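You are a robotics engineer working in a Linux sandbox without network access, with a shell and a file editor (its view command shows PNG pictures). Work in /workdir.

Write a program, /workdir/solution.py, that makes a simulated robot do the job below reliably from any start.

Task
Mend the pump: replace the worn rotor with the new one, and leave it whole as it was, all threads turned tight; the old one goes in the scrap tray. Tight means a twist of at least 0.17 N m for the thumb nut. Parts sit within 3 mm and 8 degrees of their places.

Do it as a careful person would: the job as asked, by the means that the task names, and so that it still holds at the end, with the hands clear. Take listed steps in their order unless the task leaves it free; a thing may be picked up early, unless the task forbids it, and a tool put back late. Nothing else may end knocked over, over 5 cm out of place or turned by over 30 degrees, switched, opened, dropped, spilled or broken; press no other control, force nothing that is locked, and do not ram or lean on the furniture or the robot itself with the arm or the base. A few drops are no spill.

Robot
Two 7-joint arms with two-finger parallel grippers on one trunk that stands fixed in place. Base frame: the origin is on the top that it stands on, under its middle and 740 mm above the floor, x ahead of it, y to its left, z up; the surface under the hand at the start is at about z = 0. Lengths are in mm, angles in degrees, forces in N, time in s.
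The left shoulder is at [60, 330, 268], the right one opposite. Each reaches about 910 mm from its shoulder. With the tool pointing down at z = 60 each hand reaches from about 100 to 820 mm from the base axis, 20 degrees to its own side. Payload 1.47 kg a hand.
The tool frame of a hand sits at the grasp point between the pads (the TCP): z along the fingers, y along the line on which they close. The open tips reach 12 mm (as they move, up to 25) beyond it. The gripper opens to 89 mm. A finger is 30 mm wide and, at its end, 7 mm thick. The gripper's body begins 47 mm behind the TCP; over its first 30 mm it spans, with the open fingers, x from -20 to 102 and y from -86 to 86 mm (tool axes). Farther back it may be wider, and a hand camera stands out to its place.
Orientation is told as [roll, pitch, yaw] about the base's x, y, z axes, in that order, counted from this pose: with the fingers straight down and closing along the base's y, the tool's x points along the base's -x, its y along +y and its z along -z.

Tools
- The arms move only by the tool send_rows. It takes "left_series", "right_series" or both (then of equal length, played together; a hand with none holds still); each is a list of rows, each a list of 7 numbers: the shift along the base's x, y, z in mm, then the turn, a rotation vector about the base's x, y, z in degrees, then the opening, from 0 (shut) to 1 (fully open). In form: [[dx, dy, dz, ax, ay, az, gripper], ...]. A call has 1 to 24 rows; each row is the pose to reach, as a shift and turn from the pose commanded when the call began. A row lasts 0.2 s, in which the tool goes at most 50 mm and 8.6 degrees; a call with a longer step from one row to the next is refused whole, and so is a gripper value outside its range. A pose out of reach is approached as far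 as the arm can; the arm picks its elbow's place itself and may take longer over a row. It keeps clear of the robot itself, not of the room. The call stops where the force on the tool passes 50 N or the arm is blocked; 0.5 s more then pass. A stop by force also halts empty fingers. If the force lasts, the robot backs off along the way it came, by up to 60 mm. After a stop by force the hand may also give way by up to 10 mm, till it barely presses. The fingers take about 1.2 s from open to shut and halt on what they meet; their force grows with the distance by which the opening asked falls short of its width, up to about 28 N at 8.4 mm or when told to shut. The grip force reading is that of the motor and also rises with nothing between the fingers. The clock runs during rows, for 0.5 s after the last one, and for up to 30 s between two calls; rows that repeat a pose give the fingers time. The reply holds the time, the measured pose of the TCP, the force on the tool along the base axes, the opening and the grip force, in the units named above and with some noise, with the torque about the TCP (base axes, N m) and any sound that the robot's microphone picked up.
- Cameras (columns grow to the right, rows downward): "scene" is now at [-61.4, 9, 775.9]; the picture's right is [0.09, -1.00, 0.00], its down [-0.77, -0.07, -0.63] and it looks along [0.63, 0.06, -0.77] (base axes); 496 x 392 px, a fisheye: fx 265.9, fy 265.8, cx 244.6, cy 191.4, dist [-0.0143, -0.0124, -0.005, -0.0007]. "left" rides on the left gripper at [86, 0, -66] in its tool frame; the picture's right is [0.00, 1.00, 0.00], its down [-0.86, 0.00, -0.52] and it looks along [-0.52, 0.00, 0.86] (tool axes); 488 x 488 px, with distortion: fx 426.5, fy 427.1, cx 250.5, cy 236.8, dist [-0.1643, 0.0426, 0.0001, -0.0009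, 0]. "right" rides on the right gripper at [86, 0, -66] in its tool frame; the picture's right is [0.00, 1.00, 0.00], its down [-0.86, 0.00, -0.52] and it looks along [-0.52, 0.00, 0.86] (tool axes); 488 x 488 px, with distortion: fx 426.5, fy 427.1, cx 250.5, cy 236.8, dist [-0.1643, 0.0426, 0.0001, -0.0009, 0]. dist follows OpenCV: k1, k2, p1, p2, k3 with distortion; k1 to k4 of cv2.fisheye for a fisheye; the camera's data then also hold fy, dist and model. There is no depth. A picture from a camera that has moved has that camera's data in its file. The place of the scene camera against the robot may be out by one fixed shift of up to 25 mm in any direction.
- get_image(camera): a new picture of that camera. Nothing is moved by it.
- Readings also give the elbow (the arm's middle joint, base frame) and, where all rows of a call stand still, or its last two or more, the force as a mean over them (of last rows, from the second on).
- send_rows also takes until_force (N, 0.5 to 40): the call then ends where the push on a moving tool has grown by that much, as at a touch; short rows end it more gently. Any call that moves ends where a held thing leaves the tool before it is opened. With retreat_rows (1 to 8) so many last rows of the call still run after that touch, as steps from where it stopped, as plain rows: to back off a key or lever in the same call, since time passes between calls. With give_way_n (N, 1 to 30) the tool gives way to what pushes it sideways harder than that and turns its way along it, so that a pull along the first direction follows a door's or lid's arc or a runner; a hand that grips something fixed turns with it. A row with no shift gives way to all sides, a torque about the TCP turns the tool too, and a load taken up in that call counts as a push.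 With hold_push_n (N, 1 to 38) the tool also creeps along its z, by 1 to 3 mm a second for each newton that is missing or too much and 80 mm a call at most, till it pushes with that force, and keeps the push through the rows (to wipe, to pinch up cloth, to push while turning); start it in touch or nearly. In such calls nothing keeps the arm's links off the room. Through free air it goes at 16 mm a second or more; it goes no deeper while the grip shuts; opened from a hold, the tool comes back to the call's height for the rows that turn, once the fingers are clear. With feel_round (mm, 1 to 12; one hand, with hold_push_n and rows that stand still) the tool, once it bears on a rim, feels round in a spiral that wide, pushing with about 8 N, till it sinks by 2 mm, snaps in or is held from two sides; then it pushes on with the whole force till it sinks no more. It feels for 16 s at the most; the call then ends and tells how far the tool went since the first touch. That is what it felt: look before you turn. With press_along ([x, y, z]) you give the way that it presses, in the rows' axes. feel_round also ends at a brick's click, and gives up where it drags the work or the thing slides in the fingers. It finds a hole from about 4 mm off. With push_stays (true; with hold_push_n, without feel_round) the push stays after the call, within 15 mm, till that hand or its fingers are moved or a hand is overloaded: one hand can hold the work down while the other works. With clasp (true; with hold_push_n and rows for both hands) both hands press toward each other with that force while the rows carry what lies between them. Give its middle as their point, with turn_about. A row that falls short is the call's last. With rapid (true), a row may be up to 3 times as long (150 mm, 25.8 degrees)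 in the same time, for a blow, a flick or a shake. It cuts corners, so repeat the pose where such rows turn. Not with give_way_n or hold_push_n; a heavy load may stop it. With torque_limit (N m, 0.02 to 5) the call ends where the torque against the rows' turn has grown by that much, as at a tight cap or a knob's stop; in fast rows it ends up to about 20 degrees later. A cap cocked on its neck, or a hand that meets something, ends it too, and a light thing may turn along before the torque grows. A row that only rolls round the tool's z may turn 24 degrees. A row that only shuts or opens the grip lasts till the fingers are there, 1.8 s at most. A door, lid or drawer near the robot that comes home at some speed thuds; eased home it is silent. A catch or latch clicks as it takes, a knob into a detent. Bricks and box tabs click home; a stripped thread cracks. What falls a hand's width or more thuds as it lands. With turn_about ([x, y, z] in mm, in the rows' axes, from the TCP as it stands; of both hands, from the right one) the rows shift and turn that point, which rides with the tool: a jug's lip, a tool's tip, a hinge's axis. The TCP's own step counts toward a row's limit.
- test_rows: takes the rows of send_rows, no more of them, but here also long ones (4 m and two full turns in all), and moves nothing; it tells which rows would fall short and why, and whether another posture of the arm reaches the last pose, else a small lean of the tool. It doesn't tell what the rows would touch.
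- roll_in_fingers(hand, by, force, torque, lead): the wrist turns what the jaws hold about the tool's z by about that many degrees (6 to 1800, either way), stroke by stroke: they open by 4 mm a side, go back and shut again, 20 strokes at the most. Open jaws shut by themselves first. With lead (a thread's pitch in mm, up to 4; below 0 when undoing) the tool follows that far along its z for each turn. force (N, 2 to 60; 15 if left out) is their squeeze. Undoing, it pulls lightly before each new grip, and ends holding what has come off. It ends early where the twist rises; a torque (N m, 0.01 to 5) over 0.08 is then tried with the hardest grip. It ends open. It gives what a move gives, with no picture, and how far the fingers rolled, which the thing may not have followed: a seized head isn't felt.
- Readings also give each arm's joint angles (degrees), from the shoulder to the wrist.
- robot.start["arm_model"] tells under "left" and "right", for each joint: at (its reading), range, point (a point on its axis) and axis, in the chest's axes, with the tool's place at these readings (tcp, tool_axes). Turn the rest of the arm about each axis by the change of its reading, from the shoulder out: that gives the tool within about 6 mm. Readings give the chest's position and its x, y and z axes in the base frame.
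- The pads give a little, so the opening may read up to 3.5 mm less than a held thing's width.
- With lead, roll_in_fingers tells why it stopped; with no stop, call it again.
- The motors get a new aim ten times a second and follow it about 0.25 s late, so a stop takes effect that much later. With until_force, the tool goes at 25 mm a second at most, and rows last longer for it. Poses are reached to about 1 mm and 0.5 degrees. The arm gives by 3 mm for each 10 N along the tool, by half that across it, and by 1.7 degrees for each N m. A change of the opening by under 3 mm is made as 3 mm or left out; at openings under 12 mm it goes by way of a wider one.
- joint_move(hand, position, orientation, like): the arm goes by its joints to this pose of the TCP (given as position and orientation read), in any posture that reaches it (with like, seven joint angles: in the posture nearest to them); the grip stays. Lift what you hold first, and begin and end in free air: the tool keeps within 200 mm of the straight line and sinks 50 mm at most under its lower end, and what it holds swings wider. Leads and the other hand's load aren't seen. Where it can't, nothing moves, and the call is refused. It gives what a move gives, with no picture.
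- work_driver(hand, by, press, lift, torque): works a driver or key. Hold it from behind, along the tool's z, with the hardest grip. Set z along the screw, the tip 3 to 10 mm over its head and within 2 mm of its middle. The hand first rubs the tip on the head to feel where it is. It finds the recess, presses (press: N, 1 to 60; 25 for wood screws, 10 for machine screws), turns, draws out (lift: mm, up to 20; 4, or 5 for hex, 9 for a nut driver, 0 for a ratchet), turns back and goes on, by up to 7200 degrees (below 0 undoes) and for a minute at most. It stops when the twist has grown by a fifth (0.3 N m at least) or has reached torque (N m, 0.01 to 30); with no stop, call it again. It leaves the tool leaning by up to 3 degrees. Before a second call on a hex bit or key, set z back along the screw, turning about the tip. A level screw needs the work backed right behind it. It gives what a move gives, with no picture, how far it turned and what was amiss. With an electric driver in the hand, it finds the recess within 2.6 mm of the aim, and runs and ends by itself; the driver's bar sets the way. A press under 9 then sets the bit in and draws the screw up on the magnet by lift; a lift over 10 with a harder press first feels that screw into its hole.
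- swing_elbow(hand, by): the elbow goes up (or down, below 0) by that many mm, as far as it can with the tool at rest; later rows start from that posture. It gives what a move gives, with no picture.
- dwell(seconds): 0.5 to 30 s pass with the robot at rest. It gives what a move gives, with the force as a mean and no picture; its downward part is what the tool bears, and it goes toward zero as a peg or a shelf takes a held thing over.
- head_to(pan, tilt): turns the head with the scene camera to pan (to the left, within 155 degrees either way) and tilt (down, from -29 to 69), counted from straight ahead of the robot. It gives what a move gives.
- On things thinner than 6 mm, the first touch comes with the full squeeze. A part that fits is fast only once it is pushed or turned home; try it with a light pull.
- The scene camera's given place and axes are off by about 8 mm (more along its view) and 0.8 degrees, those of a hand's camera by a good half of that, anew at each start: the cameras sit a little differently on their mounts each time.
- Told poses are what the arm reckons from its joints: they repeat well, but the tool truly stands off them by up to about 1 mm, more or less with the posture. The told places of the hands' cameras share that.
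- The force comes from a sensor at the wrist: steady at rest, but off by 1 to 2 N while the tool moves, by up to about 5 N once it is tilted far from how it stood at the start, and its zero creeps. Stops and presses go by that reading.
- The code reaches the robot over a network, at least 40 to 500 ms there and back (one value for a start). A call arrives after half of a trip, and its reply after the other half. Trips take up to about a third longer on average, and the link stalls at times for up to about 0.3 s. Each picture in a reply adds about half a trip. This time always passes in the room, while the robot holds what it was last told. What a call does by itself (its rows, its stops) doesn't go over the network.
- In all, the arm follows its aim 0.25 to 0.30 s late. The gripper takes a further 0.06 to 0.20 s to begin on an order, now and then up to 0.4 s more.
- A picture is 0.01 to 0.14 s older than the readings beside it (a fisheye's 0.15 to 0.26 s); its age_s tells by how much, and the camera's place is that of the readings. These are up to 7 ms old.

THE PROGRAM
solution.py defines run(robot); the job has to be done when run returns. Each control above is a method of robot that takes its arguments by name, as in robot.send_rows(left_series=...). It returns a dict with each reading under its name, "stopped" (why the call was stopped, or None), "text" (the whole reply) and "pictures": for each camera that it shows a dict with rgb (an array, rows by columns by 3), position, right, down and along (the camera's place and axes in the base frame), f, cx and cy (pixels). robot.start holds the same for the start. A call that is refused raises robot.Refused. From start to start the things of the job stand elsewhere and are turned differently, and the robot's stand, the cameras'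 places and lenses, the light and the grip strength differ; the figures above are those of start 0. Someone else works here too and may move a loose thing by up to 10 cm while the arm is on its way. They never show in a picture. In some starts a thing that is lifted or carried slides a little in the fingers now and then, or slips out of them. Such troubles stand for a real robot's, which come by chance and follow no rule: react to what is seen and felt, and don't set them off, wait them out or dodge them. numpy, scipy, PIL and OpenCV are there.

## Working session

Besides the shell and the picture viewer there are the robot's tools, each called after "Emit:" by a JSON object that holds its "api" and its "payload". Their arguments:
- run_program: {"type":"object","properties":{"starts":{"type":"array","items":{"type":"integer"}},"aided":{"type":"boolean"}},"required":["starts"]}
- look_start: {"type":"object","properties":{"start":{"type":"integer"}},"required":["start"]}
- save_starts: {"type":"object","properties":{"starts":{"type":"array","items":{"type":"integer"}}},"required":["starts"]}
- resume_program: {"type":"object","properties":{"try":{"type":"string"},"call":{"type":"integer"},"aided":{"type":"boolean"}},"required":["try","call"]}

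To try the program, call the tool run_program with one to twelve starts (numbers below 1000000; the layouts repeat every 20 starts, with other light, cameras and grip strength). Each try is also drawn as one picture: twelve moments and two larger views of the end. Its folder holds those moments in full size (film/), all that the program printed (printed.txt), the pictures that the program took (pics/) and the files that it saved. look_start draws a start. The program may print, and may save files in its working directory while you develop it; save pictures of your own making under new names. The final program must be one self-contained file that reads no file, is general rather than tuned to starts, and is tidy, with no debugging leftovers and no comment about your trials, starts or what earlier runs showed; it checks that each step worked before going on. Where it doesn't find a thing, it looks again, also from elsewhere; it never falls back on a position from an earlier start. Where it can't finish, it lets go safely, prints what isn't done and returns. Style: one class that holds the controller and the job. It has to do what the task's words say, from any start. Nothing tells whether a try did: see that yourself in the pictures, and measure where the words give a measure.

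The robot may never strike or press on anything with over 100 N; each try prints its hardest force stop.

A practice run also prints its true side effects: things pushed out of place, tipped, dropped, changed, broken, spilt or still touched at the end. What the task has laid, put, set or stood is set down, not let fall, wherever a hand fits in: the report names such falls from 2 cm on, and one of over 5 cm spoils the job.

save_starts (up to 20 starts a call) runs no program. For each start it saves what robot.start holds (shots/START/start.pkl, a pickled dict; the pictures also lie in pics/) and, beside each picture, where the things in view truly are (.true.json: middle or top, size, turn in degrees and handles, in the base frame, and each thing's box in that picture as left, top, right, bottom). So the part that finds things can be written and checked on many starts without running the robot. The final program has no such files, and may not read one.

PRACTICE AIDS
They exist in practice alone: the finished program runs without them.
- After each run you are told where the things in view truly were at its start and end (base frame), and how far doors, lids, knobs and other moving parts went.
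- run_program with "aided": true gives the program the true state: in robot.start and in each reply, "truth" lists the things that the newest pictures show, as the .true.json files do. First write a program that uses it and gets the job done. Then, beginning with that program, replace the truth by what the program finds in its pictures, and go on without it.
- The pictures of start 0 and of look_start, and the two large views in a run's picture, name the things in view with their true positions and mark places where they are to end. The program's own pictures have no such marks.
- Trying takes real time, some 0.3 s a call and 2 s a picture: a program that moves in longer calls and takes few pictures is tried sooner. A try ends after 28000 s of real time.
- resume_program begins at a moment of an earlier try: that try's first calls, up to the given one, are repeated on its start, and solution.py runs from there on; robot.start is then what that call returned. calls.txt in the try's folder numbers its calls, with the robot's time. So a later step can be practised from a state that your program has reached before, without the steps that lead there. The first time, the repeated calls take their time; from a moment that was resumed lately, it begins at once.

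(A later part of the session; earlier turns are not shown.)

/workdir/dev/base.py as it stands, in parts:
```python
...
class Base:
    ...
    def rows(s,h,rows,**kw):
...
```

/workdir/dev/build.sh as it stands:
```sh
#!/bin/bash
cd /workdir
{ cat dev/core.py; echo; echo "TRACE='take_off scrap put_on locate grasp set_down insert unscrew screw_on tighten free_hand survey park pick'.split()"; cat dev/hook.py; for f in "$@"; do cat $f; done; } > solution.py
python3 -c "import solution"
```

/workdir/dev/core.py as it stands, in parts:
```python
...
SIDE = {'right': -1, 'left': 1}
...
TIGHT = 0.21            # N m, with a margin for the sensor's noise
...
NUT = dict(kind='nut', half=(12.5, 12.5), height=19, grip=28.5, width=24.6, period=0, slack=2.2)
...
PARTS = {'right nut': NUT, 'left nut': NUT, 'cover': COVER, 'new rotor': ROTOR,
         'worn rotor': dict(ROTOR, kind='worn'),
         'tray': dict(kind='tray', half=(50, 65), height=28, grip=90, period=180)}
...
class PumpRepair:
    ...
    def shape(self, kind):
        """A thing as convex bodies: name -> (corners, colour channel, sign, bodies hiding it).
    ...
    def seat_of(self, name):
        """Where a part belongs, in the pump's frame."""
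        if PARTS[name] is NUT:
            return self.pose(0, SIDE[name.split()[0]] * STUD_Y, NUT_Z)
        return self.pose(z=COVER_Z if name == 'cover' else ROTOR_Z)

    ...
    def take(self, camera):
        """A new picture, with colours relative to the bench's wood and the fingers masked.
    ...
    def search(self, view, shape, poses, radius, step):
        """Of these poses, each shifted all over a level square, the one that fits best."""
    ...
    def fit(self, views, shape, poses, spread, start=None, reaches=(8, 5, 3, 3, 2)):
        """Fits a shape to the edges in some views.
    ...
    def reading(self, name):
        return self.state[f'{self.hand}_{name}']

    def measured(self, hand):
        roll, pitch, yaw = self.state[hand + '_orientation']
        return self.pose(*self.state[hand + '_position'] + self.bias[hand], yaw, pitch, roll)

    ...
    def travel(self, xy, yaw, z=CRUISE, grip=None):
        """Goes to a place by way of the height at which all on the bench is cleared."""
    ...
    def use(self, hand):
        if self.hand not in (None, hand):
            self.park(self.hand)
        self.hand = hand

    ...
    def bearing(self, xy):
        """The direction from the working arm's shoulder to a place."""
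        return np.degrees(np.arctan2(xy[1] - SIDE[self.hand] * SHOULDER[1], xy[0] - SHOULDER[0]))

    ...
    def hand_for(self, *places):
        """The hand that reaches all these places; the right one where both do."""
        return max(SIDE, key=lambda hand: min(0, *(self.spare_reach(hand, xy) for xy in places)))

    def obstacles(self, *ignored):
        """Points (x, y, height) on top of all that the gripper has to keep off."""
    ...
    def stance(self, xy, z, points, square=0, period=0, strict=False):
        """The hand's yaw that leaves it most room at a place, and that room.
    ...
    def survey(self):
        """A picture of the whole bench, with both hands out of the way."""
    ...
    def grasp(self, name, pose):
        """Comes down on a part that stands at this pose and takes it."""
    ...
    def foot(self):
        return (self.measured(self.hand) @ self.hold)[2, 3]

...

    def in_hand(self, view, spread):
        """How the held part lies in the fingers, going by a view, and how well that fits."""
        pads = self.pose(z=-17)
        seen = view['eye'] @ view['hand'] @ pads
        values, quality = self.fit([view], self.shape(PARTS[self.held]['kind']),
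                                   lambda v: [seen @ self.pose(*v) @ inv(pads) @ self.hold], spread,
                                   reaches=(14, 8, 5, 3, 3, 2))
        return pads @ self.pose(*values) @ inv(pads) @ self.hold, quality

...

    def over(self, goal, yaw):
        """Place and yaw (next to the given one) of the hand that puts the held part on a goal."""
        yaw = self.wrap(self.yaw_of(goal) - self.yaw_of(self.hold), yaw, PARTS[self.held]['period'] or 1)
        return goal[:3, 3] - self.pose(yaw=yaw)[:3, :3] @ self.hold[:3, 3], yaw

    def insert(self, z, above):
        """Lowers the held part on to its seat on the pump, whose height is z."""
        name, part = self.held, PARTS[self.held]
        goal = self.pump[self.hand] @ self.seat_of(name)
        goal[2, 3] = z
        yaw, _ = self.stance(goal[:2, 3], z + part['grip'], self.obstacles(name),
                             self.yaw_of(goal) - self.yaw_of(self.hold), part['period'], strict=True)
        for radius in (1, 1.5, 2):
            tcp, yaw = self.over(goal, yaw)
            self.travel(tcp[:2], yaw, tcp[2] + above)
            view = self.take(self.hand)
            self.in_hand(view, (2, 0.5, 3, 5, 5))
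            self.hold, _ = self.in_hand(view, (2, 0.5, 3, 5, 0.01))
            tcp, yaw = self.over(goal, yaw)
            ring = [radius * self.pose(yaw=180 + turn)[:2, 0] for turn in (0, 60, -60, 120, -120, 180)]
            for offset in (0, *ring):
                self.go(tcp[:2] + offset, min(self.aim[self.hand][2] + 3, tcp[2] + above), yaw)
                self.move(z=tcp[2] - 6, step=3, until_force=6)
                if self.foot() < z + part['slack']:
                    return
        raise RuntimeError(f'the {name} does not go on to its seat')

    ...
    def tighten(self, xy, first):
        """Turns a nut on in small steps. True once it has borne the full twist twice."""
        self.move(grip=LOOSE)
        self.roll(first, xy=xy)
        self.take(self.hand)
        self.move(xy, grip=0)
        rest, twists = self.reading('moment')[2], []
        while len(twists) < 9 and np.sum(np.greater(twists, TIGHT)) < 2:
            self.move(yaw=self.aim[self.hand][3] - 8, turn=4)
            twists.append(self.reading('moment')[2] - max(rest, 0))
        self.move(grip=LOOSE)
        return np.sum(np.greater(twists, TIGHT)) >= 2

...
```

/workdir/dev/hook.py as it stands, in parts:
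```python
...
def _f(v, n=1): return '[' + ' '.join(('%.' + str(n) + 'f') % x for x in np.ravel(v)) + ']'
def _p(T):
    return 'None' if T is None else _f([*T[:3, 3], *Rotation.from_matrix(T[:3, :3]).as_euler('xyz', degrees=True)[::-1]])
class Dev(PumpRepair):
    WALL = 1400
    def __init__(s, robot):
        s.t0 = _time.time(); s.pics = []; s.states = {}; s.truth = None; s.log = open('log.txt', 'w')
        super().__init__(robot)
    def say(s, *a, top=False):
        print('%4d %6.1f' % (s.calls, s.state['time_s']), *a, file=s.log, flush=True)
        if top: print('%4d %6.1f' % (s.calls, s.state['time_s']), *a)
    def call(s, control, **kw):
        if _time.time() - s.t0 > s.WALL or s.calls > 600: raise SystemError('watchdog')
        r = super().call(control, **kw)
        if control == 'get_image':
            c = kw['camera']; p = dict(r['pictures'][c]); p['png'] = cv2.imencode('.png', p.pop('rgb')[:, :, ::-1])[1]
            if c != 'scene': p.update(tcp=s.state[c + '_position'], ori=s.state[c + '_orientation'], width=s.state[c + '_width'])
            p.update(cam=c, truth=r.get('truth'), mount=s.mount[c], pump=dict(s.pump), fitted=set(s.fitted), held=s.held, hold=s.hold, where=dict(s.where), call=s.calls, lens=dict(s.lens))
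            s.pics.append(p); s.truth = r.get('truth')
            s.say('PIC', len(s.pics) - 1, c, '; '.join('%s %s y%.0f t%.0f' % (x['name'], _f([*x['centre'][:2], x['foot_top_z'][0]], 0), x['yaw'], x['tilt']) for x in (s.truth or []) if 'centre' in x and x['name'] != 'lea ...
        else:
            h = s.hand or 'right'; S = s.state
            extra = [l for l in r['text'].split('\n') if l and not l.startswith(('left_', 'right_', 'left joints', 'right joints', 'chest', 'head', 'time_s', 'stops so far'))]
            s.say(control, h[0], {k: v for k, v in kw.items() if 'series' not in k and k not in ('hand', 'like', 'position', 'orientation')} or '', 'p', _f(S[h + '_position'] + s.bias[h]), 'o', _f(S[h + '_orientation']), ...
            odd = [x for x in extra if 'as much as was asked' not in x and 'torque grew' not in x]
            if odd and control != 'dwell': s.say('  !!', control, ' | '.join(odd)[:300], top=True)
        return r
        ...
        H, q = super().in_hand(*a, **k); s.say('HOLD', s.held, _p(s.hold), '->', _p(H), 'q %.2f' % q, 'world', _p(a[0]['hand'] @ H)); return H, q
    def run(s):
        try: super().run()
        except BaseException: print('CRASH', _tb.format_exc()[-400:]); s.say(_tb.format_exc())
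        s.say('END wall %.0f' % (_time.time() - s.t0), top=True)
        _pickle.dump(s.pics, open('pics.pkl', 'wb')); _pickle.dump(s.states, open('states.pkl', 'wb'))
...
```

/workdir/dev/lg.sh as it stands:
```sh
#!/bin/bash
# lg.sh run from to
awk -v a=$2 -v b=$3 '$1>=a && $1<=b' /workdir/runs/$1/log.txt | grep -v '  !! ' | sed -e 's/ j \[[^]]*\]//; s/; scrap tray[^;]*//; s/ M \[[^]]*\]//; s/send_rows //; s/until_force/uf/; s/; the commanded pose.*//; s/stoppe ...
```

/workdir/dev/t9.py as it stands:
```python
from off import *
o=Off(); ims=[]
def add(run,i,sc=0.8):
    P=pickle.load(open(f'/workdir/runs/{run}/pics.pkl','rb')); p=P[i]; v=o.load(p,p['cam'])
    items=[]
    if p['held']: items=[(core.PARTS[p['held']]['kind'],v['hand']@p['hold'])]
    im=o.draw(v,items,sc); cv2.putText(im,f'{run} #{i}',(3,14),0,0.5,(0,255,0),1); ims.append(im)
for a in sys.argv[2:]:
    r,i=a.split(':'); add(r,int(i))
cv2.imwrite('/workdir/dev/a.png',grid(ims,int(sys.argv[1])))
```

```bash
cd /workdir; python3 - <<'E'
s=open('dev/core.py').read()
def rep(a,b):
    global s
    assert s.count(a)==1,(s.count(a),a)
    s=s.replace(a,b)
a=s.index("    def in_hand(self, view, spread):"); b=s.index("    def over(self, goal, yaw):")
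s=s[:a]+'''    def measure_hold(self):
        """Looks at how the held part lies in the fingers, as it may have slid or turned."""
        part, view = PARTS[self.held], self.take(self.hand)
        seen = view['eye'] @ view['hand']

        def hold(values):
            return self.pose(*values[:3]) @ self.hold @ self.pose(yaw=values[3])

        starts = [(0, 0, -drop, turn) for drop in (0, 2.5)
                  for turn in ((0, -4, 4, -8, 8) if part['period'] else (0,))]
        values, _ = max((self.fit([view], self.shape(part['kind']), lambda v: [seen @ hold(v)],
                                  (1, 0.5, 2, 8), start, (5, 3, 3, 2)) for start in starts),
                        key=lambda item: item[1])
        self.hold = hold(values)

    def pick(self, name):
        self.grasp(name, self.locate(name))
        self.measure_hold()

'''+s[b:]
rep('''            view = self.take(self.hand)
            self.in_hand(view, (2, 0.5, 3, 5, 5))
            self.hold, _ = self.in_hand(view, (2, 0.5, 3, 5, 0.01))
''','''            self.measure_hold()
''')
rep('''True once it has borne the full twist twice."""''','''True once it has borne the full twist thrice."""''')
rep("np.sum(np.greater(twists, TIGHT)) < 2","np.sum(np.greater(twists, TIGHT)) < 3")
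rep("np.sum(np.greater(twists, TIGHT)) >= 2","np.sum(np.greater(twists, TIGHT)) >= 3")
open('dev/core.py','w').write(s)
h=open('dev/hook.py').read()
a=h.index("    def in_hand("); b=h.index("    def run(s):")
h=h[:a]+'''    def measure_hold(s):
        old = s.hold; super().measure_hold(); s.say('HOLD', s.held, _p(old), '->', _p(s.hold), 'world', _p(s.measured(s.hand) @ s.hold))
'''+h[b:]
open('dev/hook.py','w').write(h)
E
cat > dev/drop.py <<'E'

import random as _r
TRUE={'nut':'thumb nut','cover':'pump cover','rotor':'new rotor','worn':'worn rotor'}
class Drop(Dev):
    """injects drops at a random row of each carry"""
    P=0.8; fuse=None; washeld=None; drops=0; WALL=1700; MAXCALLS=900
    def call(s,control,**kw):
        if not hasattr(s,'rng'): s.rng=_r.Random(int(sum(s.state['right_position'])*1000+s.robot.start['pictures']['scene']['rgb'].sum())); s.count={}
        if s.held!=s.washeld:
            s.washeld=s.held; s.fuse=None
            if s.held and s.count.get(s.held,0)<s.LIMIT[PARTS[s.held]['kind']] and s.rng.random()<s.P: s.fuse=s.rng.uniform(1.0,7.5)+s.state['time_s']
        if control=='send_rows' and s.held and s.fuse is not None:
            key=s.hand+'_series'; rows=kw[key]; k=int(max(0,(s.fuse-s.state['time_s']-0.3)/0.2))
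            if k<len(rows)+2 and s.foot()>-50:
                k=min(k,len(rows)-1); rows=[list(r) for r in rows[:k+2]]
                for r in rows[k:]: r[6]=0.55
                kw[key]=rows; s.fuse=None; s.count[s.held]=s.count.get(s.held,0)+1
                r=super().call(control,**kw); r['stopped']='the held thing left the tool'; s.grip[s.hand]=0.55; s.lostname=s.held
                s.say('DROP',s.held,_f(s.reading('position'),0))
                return r
        return super().call(control,**kw)
    LIMIT={'nut':2,'cover':3,'rotor':3,'worn':2}
E
cat > dev/x4.py <<'E'

class X(Drop):
    lostname=None
    def true_pose(s,name,near):
        ts=[t for t in s.truth if t['name']==TRUE[PARTS[name]['kind']]]
        if PARTS[name] is NUT:
            other='left nut' if name=='right nut' else 'right nut'
            ref=(s.pump['right']@s.seat_of(other))[:2,3] if other in s.fitted else s.where[other][:2,3]
            ts=sorted(ts,key=lambda t:norm(np.array(t['centre'][:2])-ref))[1:] or ts
        return ts[0] if ts else None
    def locate(s,name):
        if name!=s.lostname: return super().locate(name)
        s.lostname=None
        xy=s.where[name][:2,3]; yaw,_=s.stance(xy,200,s.obstacles(name))
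        s.travel(xy,yaw,250,1.0); s.take(s.hand); i0=len(s.pics)-1
        t=s.true_pose(name,xy)
        if t is None: raise SystemError('gone')
        p=np.array(t['centre']); pump=s.pump['right'][:2,3]
        print('LANDED',name,'from',_f(xy-pump,0),'at',_f([*(p[:2]-pump),p[2]],0),'foot',t['foot_top_z'],'tilt',t['tilt'],'yaw',t['yaw'],'pic',i0)
        xy=p[:2]; s.use(s.hand_for(xy,pump)); yaw,_=s.stance(xy,p[2]+20,s.obstacles(name))
        s.travel(xy,yaw,170,1.0); s.take(s.hand)
        if t['tilt']>3 or t['foot_top_z'][0]>1:
            s.travel(xy,s.bearing(xy)+SIDE[s.hand]*(230 if abs(yaw-s.bearing(xy))<150 else 50),170,1.0); s.take(s.hand)
        if t['tilt']>25: s.survey(); raise SystemError('tumbled')
        pose=s.pose(*xy,p[2]-PARTS[name]['height']/2,t['yaw']+90)
        s.where[name]=pose
        return pose
    def lift(s,by): super().lift(by)
    def pick(s,name):
        super().pick(name)
        if s.foot()>40: s.lift(26)
def run(robot): X(robot).run()
E
sed -i 's/s.calls > 600/s.calls > s.MAXCALLS/; s/    WALL = 1400/    WALL = 1400; MAXCALLS = 600/' dev/hook.py
sed -i "s/            if odd and control != 'dwell': s.say('  !!', control, ' | '.join(odd)\[:300\], top=True)/            if odd and control != 'dwell': s.say('  !!', control, ' | '.join(odd).replace('; the commanded pose is now the measured one', '')[:200], top=s.LOUD)/; s/    WALL = 1400; MAXCALLS = 600/    WALL = 1400; MAXCALLS = 600; LOUD = False/" dev/hook.py
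bash dev/build.sh dev/drop.py dev/x4.py
```

```text
(no output)
```

Emit:
{"api": "run_program", "payload": {"starts": [43,44,45,46,47,48,49,50,51,52,53,54], "aided": true}}

```text
start 43: the program ran to its end; ended at 202 s after 80 calls; force stops 0; side effects: none; picture: runs/015_start43/film.png
truly, at the start (base frame, mm): new rotor middle [431.0, -259.0, 18.0], turned -118.0 degrees; pump cover middle [360.0, 0.0, 87.0], turned -90.0 degrees; thumb nut middle [360.0, 52.0, 89.0], turned -90.0 degrees; thumb nut middle [360.0, -52.0, 89.0], turned -90.0 degrees; worn rotor middle [360.0, 0.0, 74.0], turned -90.0 degrees; scrap tray top [340.0, 250.0, 4.0], turned -90.0 degrees; scrap tray middle [340.0, 250.0, 14.0], turned -90.0 degrees; leaflet middle [635.0, 112.0, 133.0], turned -95.0 degrees
truly, at the end (base frame, mm): new rotor middle [431.0, -259.0, 18.0], turned -118.0 degrees; pump cover middle [360.0, 0.0, 87.0], turned -90.0 degrees; thumb nut middle [360.0, 52.0, 89.0], turned -90.0 degrees; thumb nut middle [333.0, -44.0, 91.0], turned 127.0 degrees; worn rotor middle [360.0, 0.0, 74.0], turned -90.0 degrees; scrap tray top [340.0, 250.0, 4.0], turned -90.0 degrees; scrap tray middle [340.0, 250.0, 14.0], turned -90.0 degrees
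Could not take the right nut off: the right nut is not in the fingers.
LANDED right nut from [-0 -52] at [0 -52 93] foot [84.0, 103.0] tilt 0 yaw 130.0 pic 12
Could not take the right nut off: the right nut does not come free.
Could not take the right nut off: the right nut is not in the fingers.
LANDED right nut from [-54 -18] at [-27 -44 91] foot [73.0, 108.0] tilt 39 yaw 127.0 pic 16
CRASH                                                        ~~~~~~~~~~~~~~~~~~~~~~~~~^^^^^^^^^^^^
  File "solution.py", line 723, in pick
    self.grasp(name, self.locate(name))
                     ~~~~~~~~~~~^^^^^^
  File "solution.py", line 1006, in locate
    if t['tilt']>25: s.survey(); raise SystemError('tumbled')
                                 ^^^^^^^^^^^^^^^^^^^^^^^^^^^^
SystemError: tumbled

  80  201.3 END wall 267

start 44: the program ran to its end; ended at 187 s after 81 calls; force stops 0; side effects: none; picture: runs/015_start44/film.png
truly, at the start (base frame, mm): new rotor middle [250.0, -258.0, 18.0], turned 114.0 degrees; pump cover middle [360.0, -50.0, 87.0], turned -90.0 degrees; thumb nut middle [360.0, 2.0, 89.0], turned -90.0 degrees; thumb nut middle [360.0, -102.0, 89.0], turned -90.0 degrees; worn rotor middle [360.0, -50.0, 74.0], turned -90.0 degrees; scrap tray top [340.0, 200.0, 4.0], turned -90.0 degrees; scrap tray middle [340.0, 200.0, 14.0], turned -90.0 degrees; leaflet middle [689.0, -138.0, 133.0], turned -100.0 degrees
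truly, at the end (base frame, mm): new rotor middle [250.0, -258.0, 18.0], turned 114.0 degrees; pump cover middle [360.0, -50.0, 87.0], turned -90.0 degrees; thumb nut middle [360.0, 2.0, 89.0], turned -90.0 degrees; thumb nut middle [259.0, -141.0, 13.0], turned -169.0 degrees; worn rotor middle [360.0, -50.0, 74.0], turned -90.0 degrees; scrap tray top [340.0, 200.0, 4.0], turned -90.0 degrees; scrap tray middle [340.0, 200.0, 14.0], turned -90.0 degrees
Could not take the right nut off: the right nut is not in the fingers.
LANDED right nut from [-110 -42] at [-109 -42 10] foot [0.0, 19.0] tilt 0 yaw 122.0 pic 12
Could not take the right nut off: the right nut is not in the fingers.
LANDED right nut from [-110 -41] at [-101 -92 13] foot [-4.0, 29.0] tilt 90 yaw -169.0 pic 15
CRASH                                                        ~~~~~~~~~~~~~~~~~~~~~~~~~^^^^^^^^^^^^
  File "solution.py", line 723, in pick
    self.grasp(name, self.locate(name))
                     ~~~~~~~~~~~^^^^^^
  File "solution.py", line 1006, in locate
    if t['tilt']>25: s.survey(); raise SystemError('tumbled')
                                 ^^^^^^^^^^^^^^^^^^^^^^^^^^^^
SystemError: tumbled

  81  186.8 END wall 245

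start 45: the program ran to its end; ended at 720 s after 344 calls; force stops 0; side effects: dp worn was dropped, not set down; picture: runs/015_start45/film.png
truly, at the start (base frame, mm): new rotor middle [136.0, -43.0, 18.0], turned 12.0 degrees; pump cover middle [310.0, -50.0, 87.0], turned -90.0 degrees; thumb nut middle [310.0, 2.0, 89.0], turned -90.0 degrees; thumb nut middle [310.0, -102.0, 89.0], turned -90.0 degrees; worn rotor middle [310.0, -50.0, 74.0], turned -90.0 degrees; scrap tray top [290.0, 200.0, 4.0], turned -90.0 degrees; leaflet middle [531.0, 35.0, 133.0], turned -85.0 degrees; scrap tray middle [290.0, 200.0, 14.0], turned -90.0 degrees
truly, at the end (base frame, mm): new rotor middle [136.0, -43.0, 18.0], turned 12.0 degrees; pump cover middle [370.0, -319.0, 13.0], turned 137.0 degrees; thumb nut middle [342.0, -209.0, 9.0], turned -38.0 degrees; thumb nut middle [190.0, 18.0, 10.0], turned 148.0 degrees; worn rotor middle [289.0, 220.0, 22.0], turned -55.0 degrees; scrap tray top [290.0, 200.0, 4.0], turned -90.0 degrees; scrap tray middle [290.0, 200.0, 14.0], turned -90.0 degrees
Could not take the right nut off: the right nut is not in the fingers.
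LANDED right nut from [-119 68] at [-118 68 10] foot [0.0, 19.0] tilt 0 yaw 148.0 pic 12
Could not take the left nut off: the left nut is not in the fingers.
LANDED left nut from [-0 52] at [0 52 93] foot [84.0, 103.0] tilt 0 yaw 126.0 pic 16
Could not take the left nut off: the left nut does not come free.
Could not take the cover off: the cover is not in the fingers.
LANDED cover from [11 -47] at [101 -61 20] foot [0.0, 41.0] tilt 11 yaw -86.0 pic 22
Could not take the cover off: the cover is not in the fingers.
LANDED cover from [67 -233] at [68 -223 22] foot [0.0, 45.0] tilt 9 yaw 137.0 pic 26
Could not take the cover off: the cover is not in the fingers.
LANDED cover from [61 -268] at [60 -267 13] foot [0.0, 25.0] tilt 0 yaw 138.0 pic 30
Could not put the worn rotor in the tray: the worn rotor is not in the fingers.
LANDED worn rotor from [-20 250] at [-11 242 22] foot [4.0, 40.0] tilt 0 yaw -56.0 pic 36
Could not put the worn rotor in the tray: the fingers met something on the way to the worn rotor.
Could not put the worn rotor in the tray: the worn rotor is not to be found.
Could not put the worn rotor in the tray: the worn rotor is not to be found.
Not done: put the worn rotor in the tray, put the new rotor in, put the cover on, screw the right nut on, screw the left nut on
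 344  720.3 END wall 900

start 46: the program ran to its end; ended at 261 s after 107 calls; force stops 0; side effects: none; picture: runs/015_start46/film.png
truly, at the start (base frame, mm): new rotor middle [450.0, -273.0, 18.0], turned 152.0 degrees; pump cover middle [310.0, -50.0, 87.0], turned -90.0 degrees; thumb nut middle [310.0, 2.0, 89.0], turned -90.0 degrees; thumb nut middle [310.0, -102.0, 89.0], turned -90.0 degrees; worn rotor middle [310.0, -50.0, 74.0], turned -90.0 degrees; scrap tray top [290.0, 200.0, 4.0], turned -90.0 degrees; leaflet middle [605.0, 77.0, 133.0], turned -78.0 degrees; scrap tray middle [290.0, 200.0, 14.0], turned -90.0 degrees
truly, at the end (base frame, mm): new rotor middle [450.0, -273.0, 18.0], turned 152.0 degrees; pump cover middle [310.0, -50.0, 87.0], turned -90.0 degrees; thumb nut middle [72.0, -27.0, 13.0], turned -72.0 degrees; thumb nut middle [191.0, -55.0, 10.0], turned 163.0 degrees; worn rotor middle [310.0, -50.0, 74.0], turned -90.0 degrees; scrap tray top [290.0, 200.0, 4.0], turned -90.0 degrees; scrap tray middle [290.0, 200.0, 14.0], turned -90.0 degrees
Could not take the right nut off: the right nut is not in the fingers.
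LANDED right nut from [-120 -5] at [-120 -7 10] foot [0.0, 19.0] tilt 0 yaw 163.0 pic 12
Could not take the left nut off: the left nut is not in the fingers.
LANDED left nut from [-121 78] at [-238 22 13] foot [-1.0, 27.0] tilt 90 yaw -72.0 pic 16
Could not take the left nut off: row 1 steps farther than a row can; nothing moved.
Could not take the left nut off: row 2 steps farther than a row can; nothing moved.
Could not take the left nut off: row 1 steps farther than a row can; nothing moved.
CRASH line 925, in call
    r = super().call(control, **kw)
  File "solution.py", line 365, in call
    reply = getattr(self.robot, control)(**arguments)
           ~~~~~~~~~~~~^^
Refused: row 1 steps farther than a row can; nothing moved

 107  259.9 END wall 366

start 47: the program ran to its end; ended at 189 s after 80 calls; force stops 0; side effects: none; picture: runs/015_start47/film.png
truly, at the start (base frame, mm): new rotor middle [279.0, -41.0, 18.0], turned -51.0 degrees; pump cover middle [360.0, 100.0, 87.0], turned -90.0 degrees; thumb nut middle [360.0, 152.0, 89.0], turned -90.0 degrees; thumb nut middle [360.0, 48.0, 89.0], turned -90.0 degrees; worn rotor middle [360.0, 100.0, 74.0], turned -90.0 degrees; scrap tray top [340.0, 350.0, 4.0], turned -90.0 degrees; scrap tray middle [340.0, 350.0, 14.0], turned -90.0 degrees; leaflet middle [658.0, 210.0, 133.0], turned -99.0 degrees
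truly, at the end (base frame, mm): new rotor middle [279.0, -41.0, 18.0], turned -51.0 degrees; pump cover middle [360.0, 100.0, 87.0], turned -90.0 degrees; thumb nut middle [360.0, 152.0, 88.0], turned -90.0 degrees; thumb nut middle [142.0, 444.0, 13.0], turned -62.0 degrees; worn rotor middle [360.0, 100.0, 74.0], turned -90.0 degrees; scrap tray top [340.0, 350.0, 4.0], turned -90.0 degrees; scrap tray middle [340.0, 350.0, 14.0], turned -90.0 degrees
Could not take the right nut off: the right nut is not in the fingers.
LANDED right nut from [-83 -20] at [-163 -34 10] foot [0.0, 19.0] tilt 0 yaw 129.0 pic 12
Could not take the right nut off: the right nut is not in the fingers.
LANDED right nut from [-110 -8] at [-218 345 13] foot [-4.0, 29.0] tilt 90 yaw -62.0 pic 15
Could not take the right nut off: row 1 steps farther than a row can; nothing moved.
Could not take the right nut off: row 1 steps farther than a row can; nothing moved.
CRASH line 925, in call
    r = super().call(control, **kw)
  File "solution.py", line 365, in call
    reply = getattr(self.robot, control)(**arguments)
           ~~~~~~~~~~~~^^
Refused: row 1 steps farther than a row can; nothing moved

  80  187.2 END wall 236

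start 48: the program ran to its end; ended at 244 s after 95 calls; force stops 0; side effects: none; picture: runs/015_start48/film.png
truly, at the start (base frame, mm): new rotor middle [371.0, -171.0, 18.0], turned 62.0 degrees; pump cover middle [310.0, 0.0, 87.0], turned -90.0 degrees; thumb nut middle [310.0, 52.0, 89.0], turned -90.0 degrees; thumb nut middle [310.0, -52.0, 89.0], turned -90.0 degrees; worn rotor middle [310.0, 0.0, 74.0], turned -90.0 degrees; scrap tray top [290.0, 250.0, 4.0], turned -90.0 degrees; scrap tray middle [290.0, 250.0, 14.0], turned -90.0 degrees; leaflet middle [575.0, -89.0, 133.0], turned -102.0 degrees
truly, at the end (base frame, mm): new rotor middle [371.0, -171.0, 18.0], turned 62.0 degrees; pump cover middle [310.0, 0.0, 87.0], turned -90.0 degrees; thumb nut middle [346.0, 46.0, 89.0], turned 28.0 degrees; thumb nut middle [190.0, -6.0, 10.0], turned 128.0 degrees; worn rotor middle [310.0, 0.0, 74.0], turned -90.0 degrees; scrap tray top [290.0, 250.0, 4.0], turned -90.0 degrees; scrap tray middle [290.0, 250.0, 14.0], turned -90.0 degrees
Could not take the left nut off: the left nut is not in the fingers.
LANDED left nut from [-60 60] at [35 47 89] foot [79.0, 98.0] tilt 180 yaw 28.0 pic 13
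CRASH                                                        ~~~~~~~~~~~~~~~~~~~~~~~~~^^^^^^^^^^^^
  File "solution.py", line 723, in pick
    self.grasp(name, self.locate(name))
                     ~~~~~~~~~~~^^^^^^
  File "solution.py", line 1006, in locate
    if t['tilt']>25: s.survey(); raise SystemError('tumbled')
                                 ^^^^^^^^^^^^^^^^^^^^^^^^^^^^
SystemError: tumbled

  95  243.9 END wall 339

start 49: the program ran to its end; ended at 247 s after 95 calls; force stops 0; side effects: none; picture: runs/015_start49/film.png
truly, at the start (base frame, mm): new rotor middle [202.0, -65.0, 18.0], turned -114.0 degrees; pump cover middle [310.0, -50.0, 87.0], turned -90.0 degrees; thumb nut middle [310.0, 2.0, 89.0], turned -90.0 degrees; thumb nut middle [310.0, -102.0, 89.0], turned -90.0 degrees; worn rotor middle [310.0, -50.0, 74.0], turned -90.0 degrees; scrap tray top [290.0, 200.0, 4.0], turned -90.0 degrees; scrap tray middle [290.0, 200.0, 14.0], turned -90.0 degrees; leaflet middle [657.0, -104.0, 133.0], turned -90.0 degrees
truly, at the end (base frame, mm): new rotor middle [202.0, -65.0, 18.0], turned -114.0 degrees; pump cover middle [310.0, -50.0, 87.0], turned -90.0 degrees; thumb nut middle [2.0, 277.0, 12.0], turned -55.0 degrees; thumb nut middle [191.0, 30.0, 10.0], turned 81.0 degrees; worn rotor middle [310.0, -50.0, 74.0], turned -90.0 degrees; scrap tray top [290.0, 200.0, 4.0], turned -90.0 degrees; scrap tray middle [290.0, 200.0, 14.0], turned -90.0 degrees
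Could not take the left nut off: the left nut is not in the fingers.
LANDED left nut from [-0 53] at [-307 327 12] foot [-2.0, 27.0] tilt 90 yaw -57.0 pic 13
Could not take the left nut off: the right hand did not get through: None.
Could not take the left nut off: the right hand did not get through: stopped in row 12 (right hand): the force on the tool changed by as much as was asked; the commanded pose now lies on the row's line, as far along as the tool got.
Could not take the left nut off: the right hand did not get through: stopped in row 12 (right hand): the force on the tool changed by as much as was asked; the commanded pose now lies on the row's line, as far along as the tool got.
Not done: take the left nut off, take the cover off, put the worn rotor in the tray, put the new rotor in, put the cover on, screw the right nut on, screw the left nut on
  95  247.3 END wall 373

start 50: the program ran to its end; ended at 191 s after 80 calls; force stops 0; side effects: none; picture: runs/015_start50/film.png
truly, at the start (base frame, mm): new rotor middle [234.0, -233.0, 18.0], turned -89.0 degrees; pump cover middle [360.0, 0.0, 87.0], turned -90.0 degrees; thumb nut middle [360.0, 52.0, 89.0], turned -90.0 degrees; thumb nut middle [360.0, -52.0, 89.0], turned -90.0 degrees; worn rotor middle [360.0, 0.0, 74.0], turned -90.0 degrees; scrap tray top [340.0, 250.0, 4.0], turned -90.0 degrees; scrap tray middle [340.0, 250.0, 14.0], turned -90.0 degrees; leaflet middle [696.0, -125.0, 133.0], turned -90.0 degrees
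truly, at the end (base frame, mm): new rotor middle [234.0, -233.0, 18.0], turned -89.0 degrees; pump cover middle [360.0, 0.0, 87.0], turned -90.0 degrees; thumb nut middle [360.0, 52.0, 89.0], turned -90.0 degrees; thumb nut middle [235.0, 23.0, 13.0], turned -168.0 degrees; worn rotor middle [360.0, 0.0, 74.0], turned -90.0 degrees; scrap tray top [340.0, 250.0, 4.0], turned -90.0 degrees; scrap tray middle [340.0, 250.0, 14.0], turned -90.0 degrees
Could not take the right nut off: the right nut is not in the fingers.
LANDED right nut from [-122 6] at [-123 5 10] foot [0.0, 19.0] tilt 0 yaw 147.0 pic 12
Could not take the right nut off: the right nut is not in the fingers.
LANDED right nut from [-122 5] at [-125 23 13] foot [-5.0, 30.0] tilt 90 yaw -168.0 pic 15
CRASH                                                        ~~~~~~~~~~~~~~~~~~~~~~~~~^^^^^^^^^^^^
  File "solution.py", line 723, in pick
    self.grasp(name, self.locate(name))
                     ~~~~~~~~~~~^^^^^^
  File "solution.py", line 1006, in locate
    if t['tilt']>25: s.survey(); raise SystemError('tumbled')
                                 ^^^^^^^^^^^^^^^^^^^^^^^^^^^^
SystemError: tumbled

  80  190.7 END wall 251

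start 51: the program ran to its end; ended at 480 s after 207 calls; force stops 0; side effects: none; picture: runs/015_start51/film.png
truly, at the start (base frame, mm): new rotor middle [233.0, -246.0, 18.0], turned 113.0 degrees; pump cover middle [310.0, 0.0, 87.0], turned -90.0 degrees; thumb nut middle [310.0, 52.0, 89.0], turned -90.0 degrees; thumb nut middle [310.0, -52.0, 89.0], turned -90.0 degrees; worn rotor middle [310.0, 0.0, 74.0], turned -90.0 degrees; scrap tray top [290.0, 250.0, 4.0], turned -90.0 degrees; leaflet middle [554.0, -85.0, 133.0], turned -74.0 degrees; scrap tray middle [290.0, 250.0, 14.0], turned -90.0 degrees
truly, at the end (base frame, mm): new rotor middle [93.0, 139.0, 17.0], turned -18.0 degrees; pump cover middle [360.0, -200.0, 13.0], turned -88.0 degrees; thumb nut middle [188.0, -49.0, 10.0], turned 150.0 degrees; thumb nut middle [189.0, 43.0, 10.0], turned 54.0 degrees; worn rotor middle [291.0, 250.0, 22.0], turned -60.0 degrees; scrap tray top [290.0, 250.0, 4.0], turned -90.0 degrees; scrap tray middle [290.0, 250.0, 14.0], turned -90.0 degrees
Could not take the right nut off: the right nut is not in the fingers.
LANDED right nut from [-119 54] at [-117 55 10] foot [0.0, 19.0] tilt 0 yaw 144.0 pic 12
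Could not take the right nut off: the right nut is not in the fingers.
LANDED right nut from [-119 42] at [-117 46 10] foot [0.0, 19.0] tilt 0 yaw 99.0 pic 15
Could not take the left nut off: the left nut is not in the fingers.
LANDED left nut from [-119 -42] at [-117 -42 10] foot [0.0, 19.0] tilt 0 yaw 139.0 pic 19
Could not take the cover off: the cover is not in the fingers.
LANDED cover from [49 -198] at [52 -198 13] foot [0.0, 25.0] tilt 0 yaw -89.0 pic 22
Could not take the cover off: the cover is not in the fingers.
LANDED cover from [49 -199] at [48 -199 13] foot [0.0, 25.0] tilt 0 yaw -89.0 pic 25
Could not put the new rotor in: the new rotor is not in the fingers.
LANDED new rotor from [1 0] at [-216 98 17] foot [-18.0, 52.0] tilt 126 yaw -168.0 pic 32
Could not put the new rotor in: row 1 steps farther than a row can; nothing moved.
Could not put the new rotor in: row 2 steps farther than a row can; nothing moved.
Could not put the new rotor in: row 1 steps farther than a row can; nothing moved.
CRASH line 925, in call
    r = super().call(control, **kw)
  File "solution.py", line 365, in call
    reply = getattr(self.robot, control)(**arguments)
           ~~~~~~~~~~~~^^
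Refused: row 1 steps farther than a row can; nothing moved

 207  477.4 END wall 596

start 52: the program ran to its end; ended at 274 s after 114 calls; force stops 0; side effects: none; picture: runs/015_start52/film.png
truly, at the start (base frame, mm): new rotor middle [177.0, -46.0, 18.0], turned -106.0 degrees; pump cover middle [310.0, 0.0, 87.0], turned -90.0 degrees; thumb nut middle [310.0, 52.0, 89.0], turned -90.0 degrees; thumb nut middle [310.0, -52.0, 89.0], turned -90.0 degrees; worn rotor middle [310.0, 0.0, 74.0], turned -90.0 degrees; scrap tray top [290.0, 250.0, 4.0], turned -90.0 degrees; scrap tray middle [290.0, 250.0, 14.0], turned -90.0 degrees; leaflet middle [650.0, 92.0, 133.0], turned -91.0 degrees
truly, at the end (base frame, mm): new rotor middle [177.0, -46.0, 18.0], turned -106.0 degrees; pump cover middle [310.0, 1.0, 87.0], turned -90.0 degrees; thumb nut middle [307.0, 28.0, 89.0], turned 111.0 degrees; thumb nut middle [191.0, 55.0, 10.0], turned 98.0 degrees; worn rotor middle [310.0, 0.0, 74.0], turned -90.0 degrees; scrap tray top [290.0, 250.0, 4.0], turned -90.0 degrees; scrap tray middle [290.0, 250.0, 14.0], turned -90.0 degrees
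Could not take the right nut off: the right nut is not in the fingers.
LANDED right nut from [-120 54] at [-119 54 10] foot [0.0, 19.0] tilt 0 yaw 98.0 pic 12
Could not take the left nut off: the left nut is not in the fingers.
LANDED left nut from [1 20] at [-3 27 89] foot [79.0, 98.0] tilt 0 yaw 111.0 pic 16
Could not take the left nut off: the fingers met something on the way to the left nut.
Could not take the left nut off: the right hand did not get through: stopped in row 8 (right hand): the force on the tool changed by as much as was asked; the commanded pose now lies on the row's line, as far along as the tool got.
Could not take the left nut off: the right hand did not get through: stopped in row 8 (right hand): the force on the tool changed by as much as was asked; the commanded pose now lies on the row's line, as far along as the tool got.
Not done: take the left nut off, take the cover off, put the worn rotor in the tray, put the new rotor in, put the cover on, screw the right nut on, screw the left nut on
 114  273.6 END wall 372

start 53: the program ran to its end; ended at 402 s after 188 calls; force stops 0; side effects: none; picture: runs/015_start53/film.png
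truly, at the start (base frame, mm): new rotor middle [459.0, -266.0, 18.0], turned -167.0 degrees; pump cover middle [360.0, -100.0, 87.0], turned -90.0 degrees; thumb nut middle [360.0, -48.0, 89.0], turned -90.0 degrees; thumb nut middle [360.0, -152.0, 89.0], turned -90.0 degrees; worn rotor middle [360.0, -100.0, 74.0], turned -90.0 degrees; scrap tray top [340.0, 150.0, 4.0], turned -90.0 degrees; scrap tray middle [340.0, 150.0, 14.0], turned -90.0 degrees
truly, at the end (base frame, mm): new rotor middle [459.0, -266.0, 18.0], turned -167.0 degrees; pump cover middle [334.0, -305.0, 13.0], turned 90.0 degrees; thumb nut middle [250.0, -5.0, 10.0], turned 46.0 degrees; thumb nut middle [251.0, -90.0, 10.0], turned 139.0 degrees; worn rotor middle [368.0, -89.0, 89.0], turned -61.0 degrees; scrap tray top [340.0, 150.0, 4.0], turned -90.0 degrees
Could not take the right nut off: the right nut is not in the fingers.
LANDED right nut from [-110 11] at [-110 13 10] foot [0.0, 19.0] tilt 0 yaw 140.0 pic 12
Could not take the right nut off: the right nut is not in the fingers.
LANDED right nut from [-110 10] at [-109 11 10] foot [0.0, 19.0] tilt 0 yaw 140.0 pic 15
Could not take the left nut off: the left nut is not in the fingers.
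LANDED left nut from [-110 94] at [-109 96 10] foot [0.0, 19.0] tilt 0 yaw 103.0 pic 19
Could not take the left nut off: the left nut is not in the fingers.
Could not take the left nut off: the left nut is not in the fingers.
LANDED left nut from [-110 94] at [-111 96 10] foot [0.0, 19.0] tilt 0 yaw 76.0 pic 24
Could not put the worn rotor in the tray: the worn rotor is not in the fingers.
LANDED worn rotor from [-4 62] at [8 12 89] foot [56.0, 123.0] tilt 39 yaw -61.0 pic 29
CRASH                                                        ~~~~~~~~~~~~~~~~~~~~~~~~~^^^^^^^^^^^^
  File "solution.py", line 723, in pick
    self.grasp(name, self.locate(name))
                     ~~~~~~~~~~~^^^^^^
  File "solution.py", line 1006, in locate
    if t['tilt']>25: s.survey(); raise SystemError('tumbled')
                                 ^^^^^^^^^^^^^^^^^^^^^^^^^^^^
SystemError: tumbled

 188  402.0 END wall 515

start 54: the program ran to its end; ended at 210 s after 84 calls; force stops 0; side effects: dp nut1 on the floor; picture: runs/015_start54/film.png
truly, at the start (base frame, mm): new rotor middle [271.0, -200.0, 18.0], turned -99.0 degrees; pump cover middle [360.0, 0.0, 87.0], turned -90.0 degrees; thumb nut middle [360.0, 52.0, 89.0], turned -90.0 degrees; thumb nut middle [360.0, -52.0, 89.0], turned -90.0 degrees; worn rotor middle [360.0, 0.0, 74.0], turned -90.0 degrees; scrap tray top [340.0, 250.0, 4.0], turned -90.0 degrees; scrap tray middle [340.0, 250.0, 14.0], turned -90.0 degrees; leaflet middle [603.0, -15.0, 133.0], turned -82.0 degrees
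truly, at the end (base frame, mm): new rotor middle [271.0, -200.0, 18.0], turned -99.0 degrees; pump cover middle [360.0, 0.0, 87.0], turned -90.0 degrees; thumb nut middle [360.0, 52.0, 89.0], turned -90.0 degrees; thumb nut middle [-827.0, 392.0, -727.0], turned -23.0 degrees; worn rotor middle [360.0, 0.0, 74.0], turned -90.0 degrees; scrap tray top [340.0, 250.0, 4.0], turned -90.0 degrees; scrap tray middle [340.0, 250.0, 14.0], turned -90.0 degrees
Could not take the right nut off: the right nut is not in the fingers.
LANDED right nut from [-111 6] at [-854 253 -727] foot [-745.0, -710.0] tilt 90 yaw 157.0 pic 12
Could not take the right nut off: the left hand did not get through: None.
Could not take the right nut off: the right hand did not get through: None.
Could not take the right nut off: the right hand did not get through: None.
Not done: take the right nut off, take the left nut off, take the cover off, put the worn rotor in the tray, put the new rotor in, put the cover on, screw the right nut on, screw the left nut on
  84  210.0 END wall 273
```

```bash
cd /workdir/runs; for s in 43 44 45 46 47 48 49 50 51 52 53 54; do python3 - $s <<'E'
import sys,re
s=sys.argv[1]
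L=open(f'015_start{s}/log.txt').read().split('\n')
D=[]
for i,l in enumerate(L):
    if ' DROP ' in l:
        prev=[x for x in L[:i] if 'send_rows' in x and '!!' not in x][-2:]
        p0=re.search(r' p (\[[^]]*\])',prev[0]).group(1)
        D.append((l.split('DROP')[1].strip(),p0,'uf' if 'until_force' in prev[1] else 'fast'))
    elif 'held thing left' in l and '!!' in l: D.append(('REAL',l[:60],''))
LA=[l.strip() for l in open(f'015_start{s}/printed.txt') if l.startswith('LANDED')]
for d in D: print(s,*d)
for l in LA: print('     ',l[7:])
E
done
```

```text
43 right nut [360 -52 151] [359.8 -51.5 142.9] fast
43 right nut [306 -18 146] [359.9 -52.8 145.6] fast
      right nut from [-0 -52] at [0 -52 93] foot [84.0, 103.0] tilt 0 yaw 130.0 pic 12
      right nut from [-54 -18] at [-27 -44 91] foot [73.0, 108.0] tilt 39 yaw 127.0 pic 16
44 right nut [250 -92 125] [250.1 -90.4 150.4] uf
44 right nut [250 -91 62] [250.1 -89.7 71.1] uf
      right nut from [-110 -42] at [-109 -42 10] foot [0.0, 19.0] tilt 0 yaw 122.0 pic 12
      right nut from [-110 -41] at [-101 -92 13] foot [-4.0, 29.0] tilt 90 yaw -169.0 pic 15
45 right nut [191 18 121] [189.6 18.0 150.6] uf
45 left nut [310 2 142] [309.6 2.5 116.2] uf
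45 cover [321 -97 150] [310.0 -49.7 150.3] fast
45 cover [377 -283 150] [411.0 -111.4 150.0] fast
45 cover [370 -319 75] [370.3 -318.0 149.5] uf
45 worn rotor [290 200 141] [289.2 200.4 150.6] uf
      right nut from [-119 68] at [-118 68 10] foot [0.0, 19.0] tilt 0 yaw 148.0 pic 12
      left nut from [-0 52] at [0 52 93] foot [84.0, 103.0] tilt 0 yaw 126.0 pic 16
      cover from [11 -47] at [101 -61 20] foot [0.0, 41.0] tilt 11 yaw -86.0 pic 22
      cover from [67 -233] at [68 -223 22] foot [0.0, 45.0] tilt 9 yaw 137.0 pic 26
      cover from [61 -268] at [60 -267 13] foot [0.0, 25.0] tilt 0 yaw 138.0 pic 30
      worn rotor from [-20 250] at [-11 242 22] foot [4.0, 40.0] tilt 0 yaw -56.0 pic 36
46 right nut [190 -55 125] [189.2 -54.1 150.4] uf
46 left nut [189 28 150] [308.7 2.3 150.1] fast
      right nut from [-120 -5] at [-120 -7 10] foot [0.0, 19.0] tilt 0 yaw 163.0 pic 12
      left nut from [-121 78] at [-238 22 13] foot [-1.0, 27.0] tilt 90 yaw -72.0 pic 16
47 right nut [277 80 150] [359.5 47.4 150.0] fast
47 right nut [250 92 140] [249.9 91.2 150.7] uf
      right nut from [-83 -20] at [-163 -34 10] foot [0.0, 19.0] tilt 0 yaw 129.0 pic 12
      right nut from [-110 -8] at [-218 345 13] foot [-4.0, 29.0] tilt 90 yaw -62.0 pic 15
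48 left nut [250 59 151] [311.3 50.4 150.3] fast
      left nut from [-60 60] at [35 47 89] foot [79.0, 98.0] tilt 180 yaw 28.0 pic 13
49 left nut [310 3 143] [309.3 2.1 116.4] uf
      left nut from [-0 53] at [-307 327 12] foot [-2.0, 27.0] tilt 90 yaw -57.0 pic 13
50 right nut [238 6 140] [237.0 6.3 150.4] uf
50 right nut [238 5 42] [238.0 5.8 70.4] uf
      right nut from [-122 6] at [-123 5 10] foot [0.0, 19.0] tilt 0 yaw 147.0 pic 12
      right nut from [-122 5] at [-125 23 13] foot [-5.0, 30.0] tilt 90 yaw -168.0 pic 15
51 right nut [190 54 110] [190.0 54.8 150.2] uf
51 right nut [190 43 90] [190.0 42.1 150.2] uf
51 left nut [190 -42 141] [190.0 -42.6 150.9] uf
51 cover [359 -197 141] [357.4 -198.5 149.4] uf
51 cover [358 -198 64] [357.8 -197.8 76.0] uf
51 new rotor [310 1 150] [232.4 -246.8 149.8] fast
      right nut from [-119 54] at [-117 55 10] foot [0.0, 19.0] tilt 0 yaw 144.0 pic 12
      right nut from [-119 42] at [-117 46 10] foot [0.0, 19.0] tilt 0 yaw 99.0 pic 15
      left nut from [-119 -42] at [-117 -42 10] foot [0.0, 19.0] tilt 0 yaw 139.0 pic 19
      cover from [49 -198] at [52 -198 13] foot [0.0, 25.0] tilt 0 yaw -89.0 pic 22
      cover from [49 -199] at [48 -199 13] foot [0.0, 25.0] tilt 0 yaw -89.0 pic 25
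      new rotor from [1 0] at [-216 98 17] foot [-18.0, 52.0] tilt 126 yaw -168.0 pic 32
52 right nut [190 54 106] [189.5 54.3 150.0] uf
52 left nut [311 20 150] [309.8 51.8 150.8] fast
      right nut from [-120 54] at [-119 54 10] foot [0.0, 19.0] tilt 0 yaw 98.0 pic 12
      left nut from [1 20] at [-3 27 89] foot [79.0, 98.0] tilt 0 yaw 111.0 pic 16
53 right nut [250 -89 90] [249.6 -90.1 150.1] uf
53 right nut [250 -89 33] [250.3 -90.6 70.3] uf
53 left nut [250 -6 120] [250.0 -5.6 150.2] uf
53 REAL  125  291.4   !! send_rows stopped in row 10 (right hand): t 
53 left nut [250 -6 50] [250.1 -6.4 70.9] uf
53 worn rotor [356 -38 150] [360.2 -99.5 150.3] fast
      right nut from [-110 11] at [-110 13 10] foot [0.0, 19.0] tilt 0 yaw 140.0 pic 12
      right nut from [-110 10] at [-109 11 10] foot [0.0, 19.0] tilt 0 yaw 140.0 pic 15
      left nut from [-110 94] at [-109 96 10] foot [0.0, 19.0] tilt 0 yaw 103.0 pic 19
      left nut from [-110 94] at [-111 96 10] foot [0.0, 19.0] tilt 0 yaw 76.0 pic 24
      worn rotor from [-4 62] at [8 12 89] foot [56.0, 123.0] tilt 39 yaw -61.0 pic 29
54 right nut [250 6 151] [360.1 -51.5 150.9] fast
      right nut from [-111 6] at [-854 253 -727] foot [-745.0, -710.0] tilt 90 yaw 157.0 pic 12
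```

```bash
cd /workdir; dev/lg.sh 015_start50 60 76 200 | sed 's/new rotor[^;]*; pump cover[^;]*; //'; python3 dev/t9.py 3 015_start50:13 015_start50:14 015_start50:16 015_start44:14 015_start44:16 015_start48:14
```

```text
  60  152.2 r  p [236.4 5.9 250.4] o [0.0 0.0 -0.1] F [0.0 0.0 -0.1] w 88.3 g 0.1 
  61  153.6 r  p [236.6 5.4 170.1] o [0.1 0.3 0.0] F [-0.2 -0.3 -0.1] w 88.3 g 0.1 
  62  153.6 PIC 13 right thumb nut [360 52 79] y-90 t0; thumb nut [237 5 0] y147 t0; worn rotor [360 0 56] y-90 t0
  62  153.6 >> grasp right nut [237.0 5.0 0.5 -123.0 0.0 0.0]
  63  156.2 r  p [236.7 4.7 169.9] o [-0.2 0.2 12.2] F [-0.3 -0.1 0.1] w 44.5 g 0.0 
  64  161.3 r {'uf': 8} p [236.7 4.8 64.5] o [-0.2 0.2 12.0] F [0.0 -0.1 0.1] w 44.5 g 0.1 
  65  163.5 r {'uf': 6} p [236.6 5.0 29.2] o [-0.2 0.2 12.1] F [-0.3 -0.1 0.0] w 44.5 g 0.0 
  66  165.1 r  p [236.5 5.0 29.3] o [-0.2 0.1 12.1] F [-0.3 -0.1 0.1] w 24.0 g 27.8 
  67  165.1 PIC 14 right thumb nut [360 52 79] y-90 t0; thumb nut [237 4 0] y147 t0; worn rotor [360 0 56] y-90 t0
  67  165.1 HOLD right nut [0.5 0.0 -28.8 -135.1 0.2 -0.1] -> [0.1 -0.2 -28.7 -135.5 0.2 -0.1] world [236.6 4.9 0.3 -123.4 0.0 0.0]
  67  165.1 >> set_down [238   6] 11.999999999999986
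  68  166.7 r  p [238.0 5.8 70.4] o [0.3 0.0 12.1] F [-0.2 -0.1 -0.3] w 24.0 g 27.9 
  69  169.5 r {'uf': 3} p [238.3 5.7 41.9] o [0.2 0.1 12.0] F [-0.1 -0.1 -0.1] w 48.3 g 0.0 
  69  169.5 DROP right nut [238 5 42]
  69  169.5 >> free_hand
  70  171.8 r  p [239.6 5.7 150.3] o [0.1 -0.3 12.1] F [-0.1 0.0 -0.2] w 48.3 g 0.0 
  70  171.8 >> take_off right nut
  70  171.8 >> pick right nut
  71  174.7 r  p [239.4 5.7 249.5] o [0.0 -0.4 0.2] F [-0.2 0.1 -0.2] w 88.3 g 0.0 
  72  174.7 PIC 15 right thumb nut [360 52 79] y-90 t0; thumb nut [235 23 -5] y-168 t90; worn rotor [360 0 56] y-90 t0
  73  176.5 r  p [234.3 22.6 170.2] o [0.0 0.5 14.6] F [-0.2 0.3 0.0] w 88.3 g 0.0 
  74  176.5 PIC 16 right thumb nut [360 52 79] y-90 t0; thumb nut [235 23 -5] y-168 t90; worn rotor [360 0 56] y-90 t0
  75  182.4 r  p [235.0 23.0 169.9] o [-0.2 -0.1 -166.1] F [-0.3 0.0 0.0] w 88.3 g 0.1 
  76  182.4 PIC 17 right thumb nut [360 52 79] y-90 t0; thumb nut [235 23 -5] y-168 t90; worn rotor [360 0 56] y-90 t0
  76  182.4 >> survey
  76  182.4 >> park right
```

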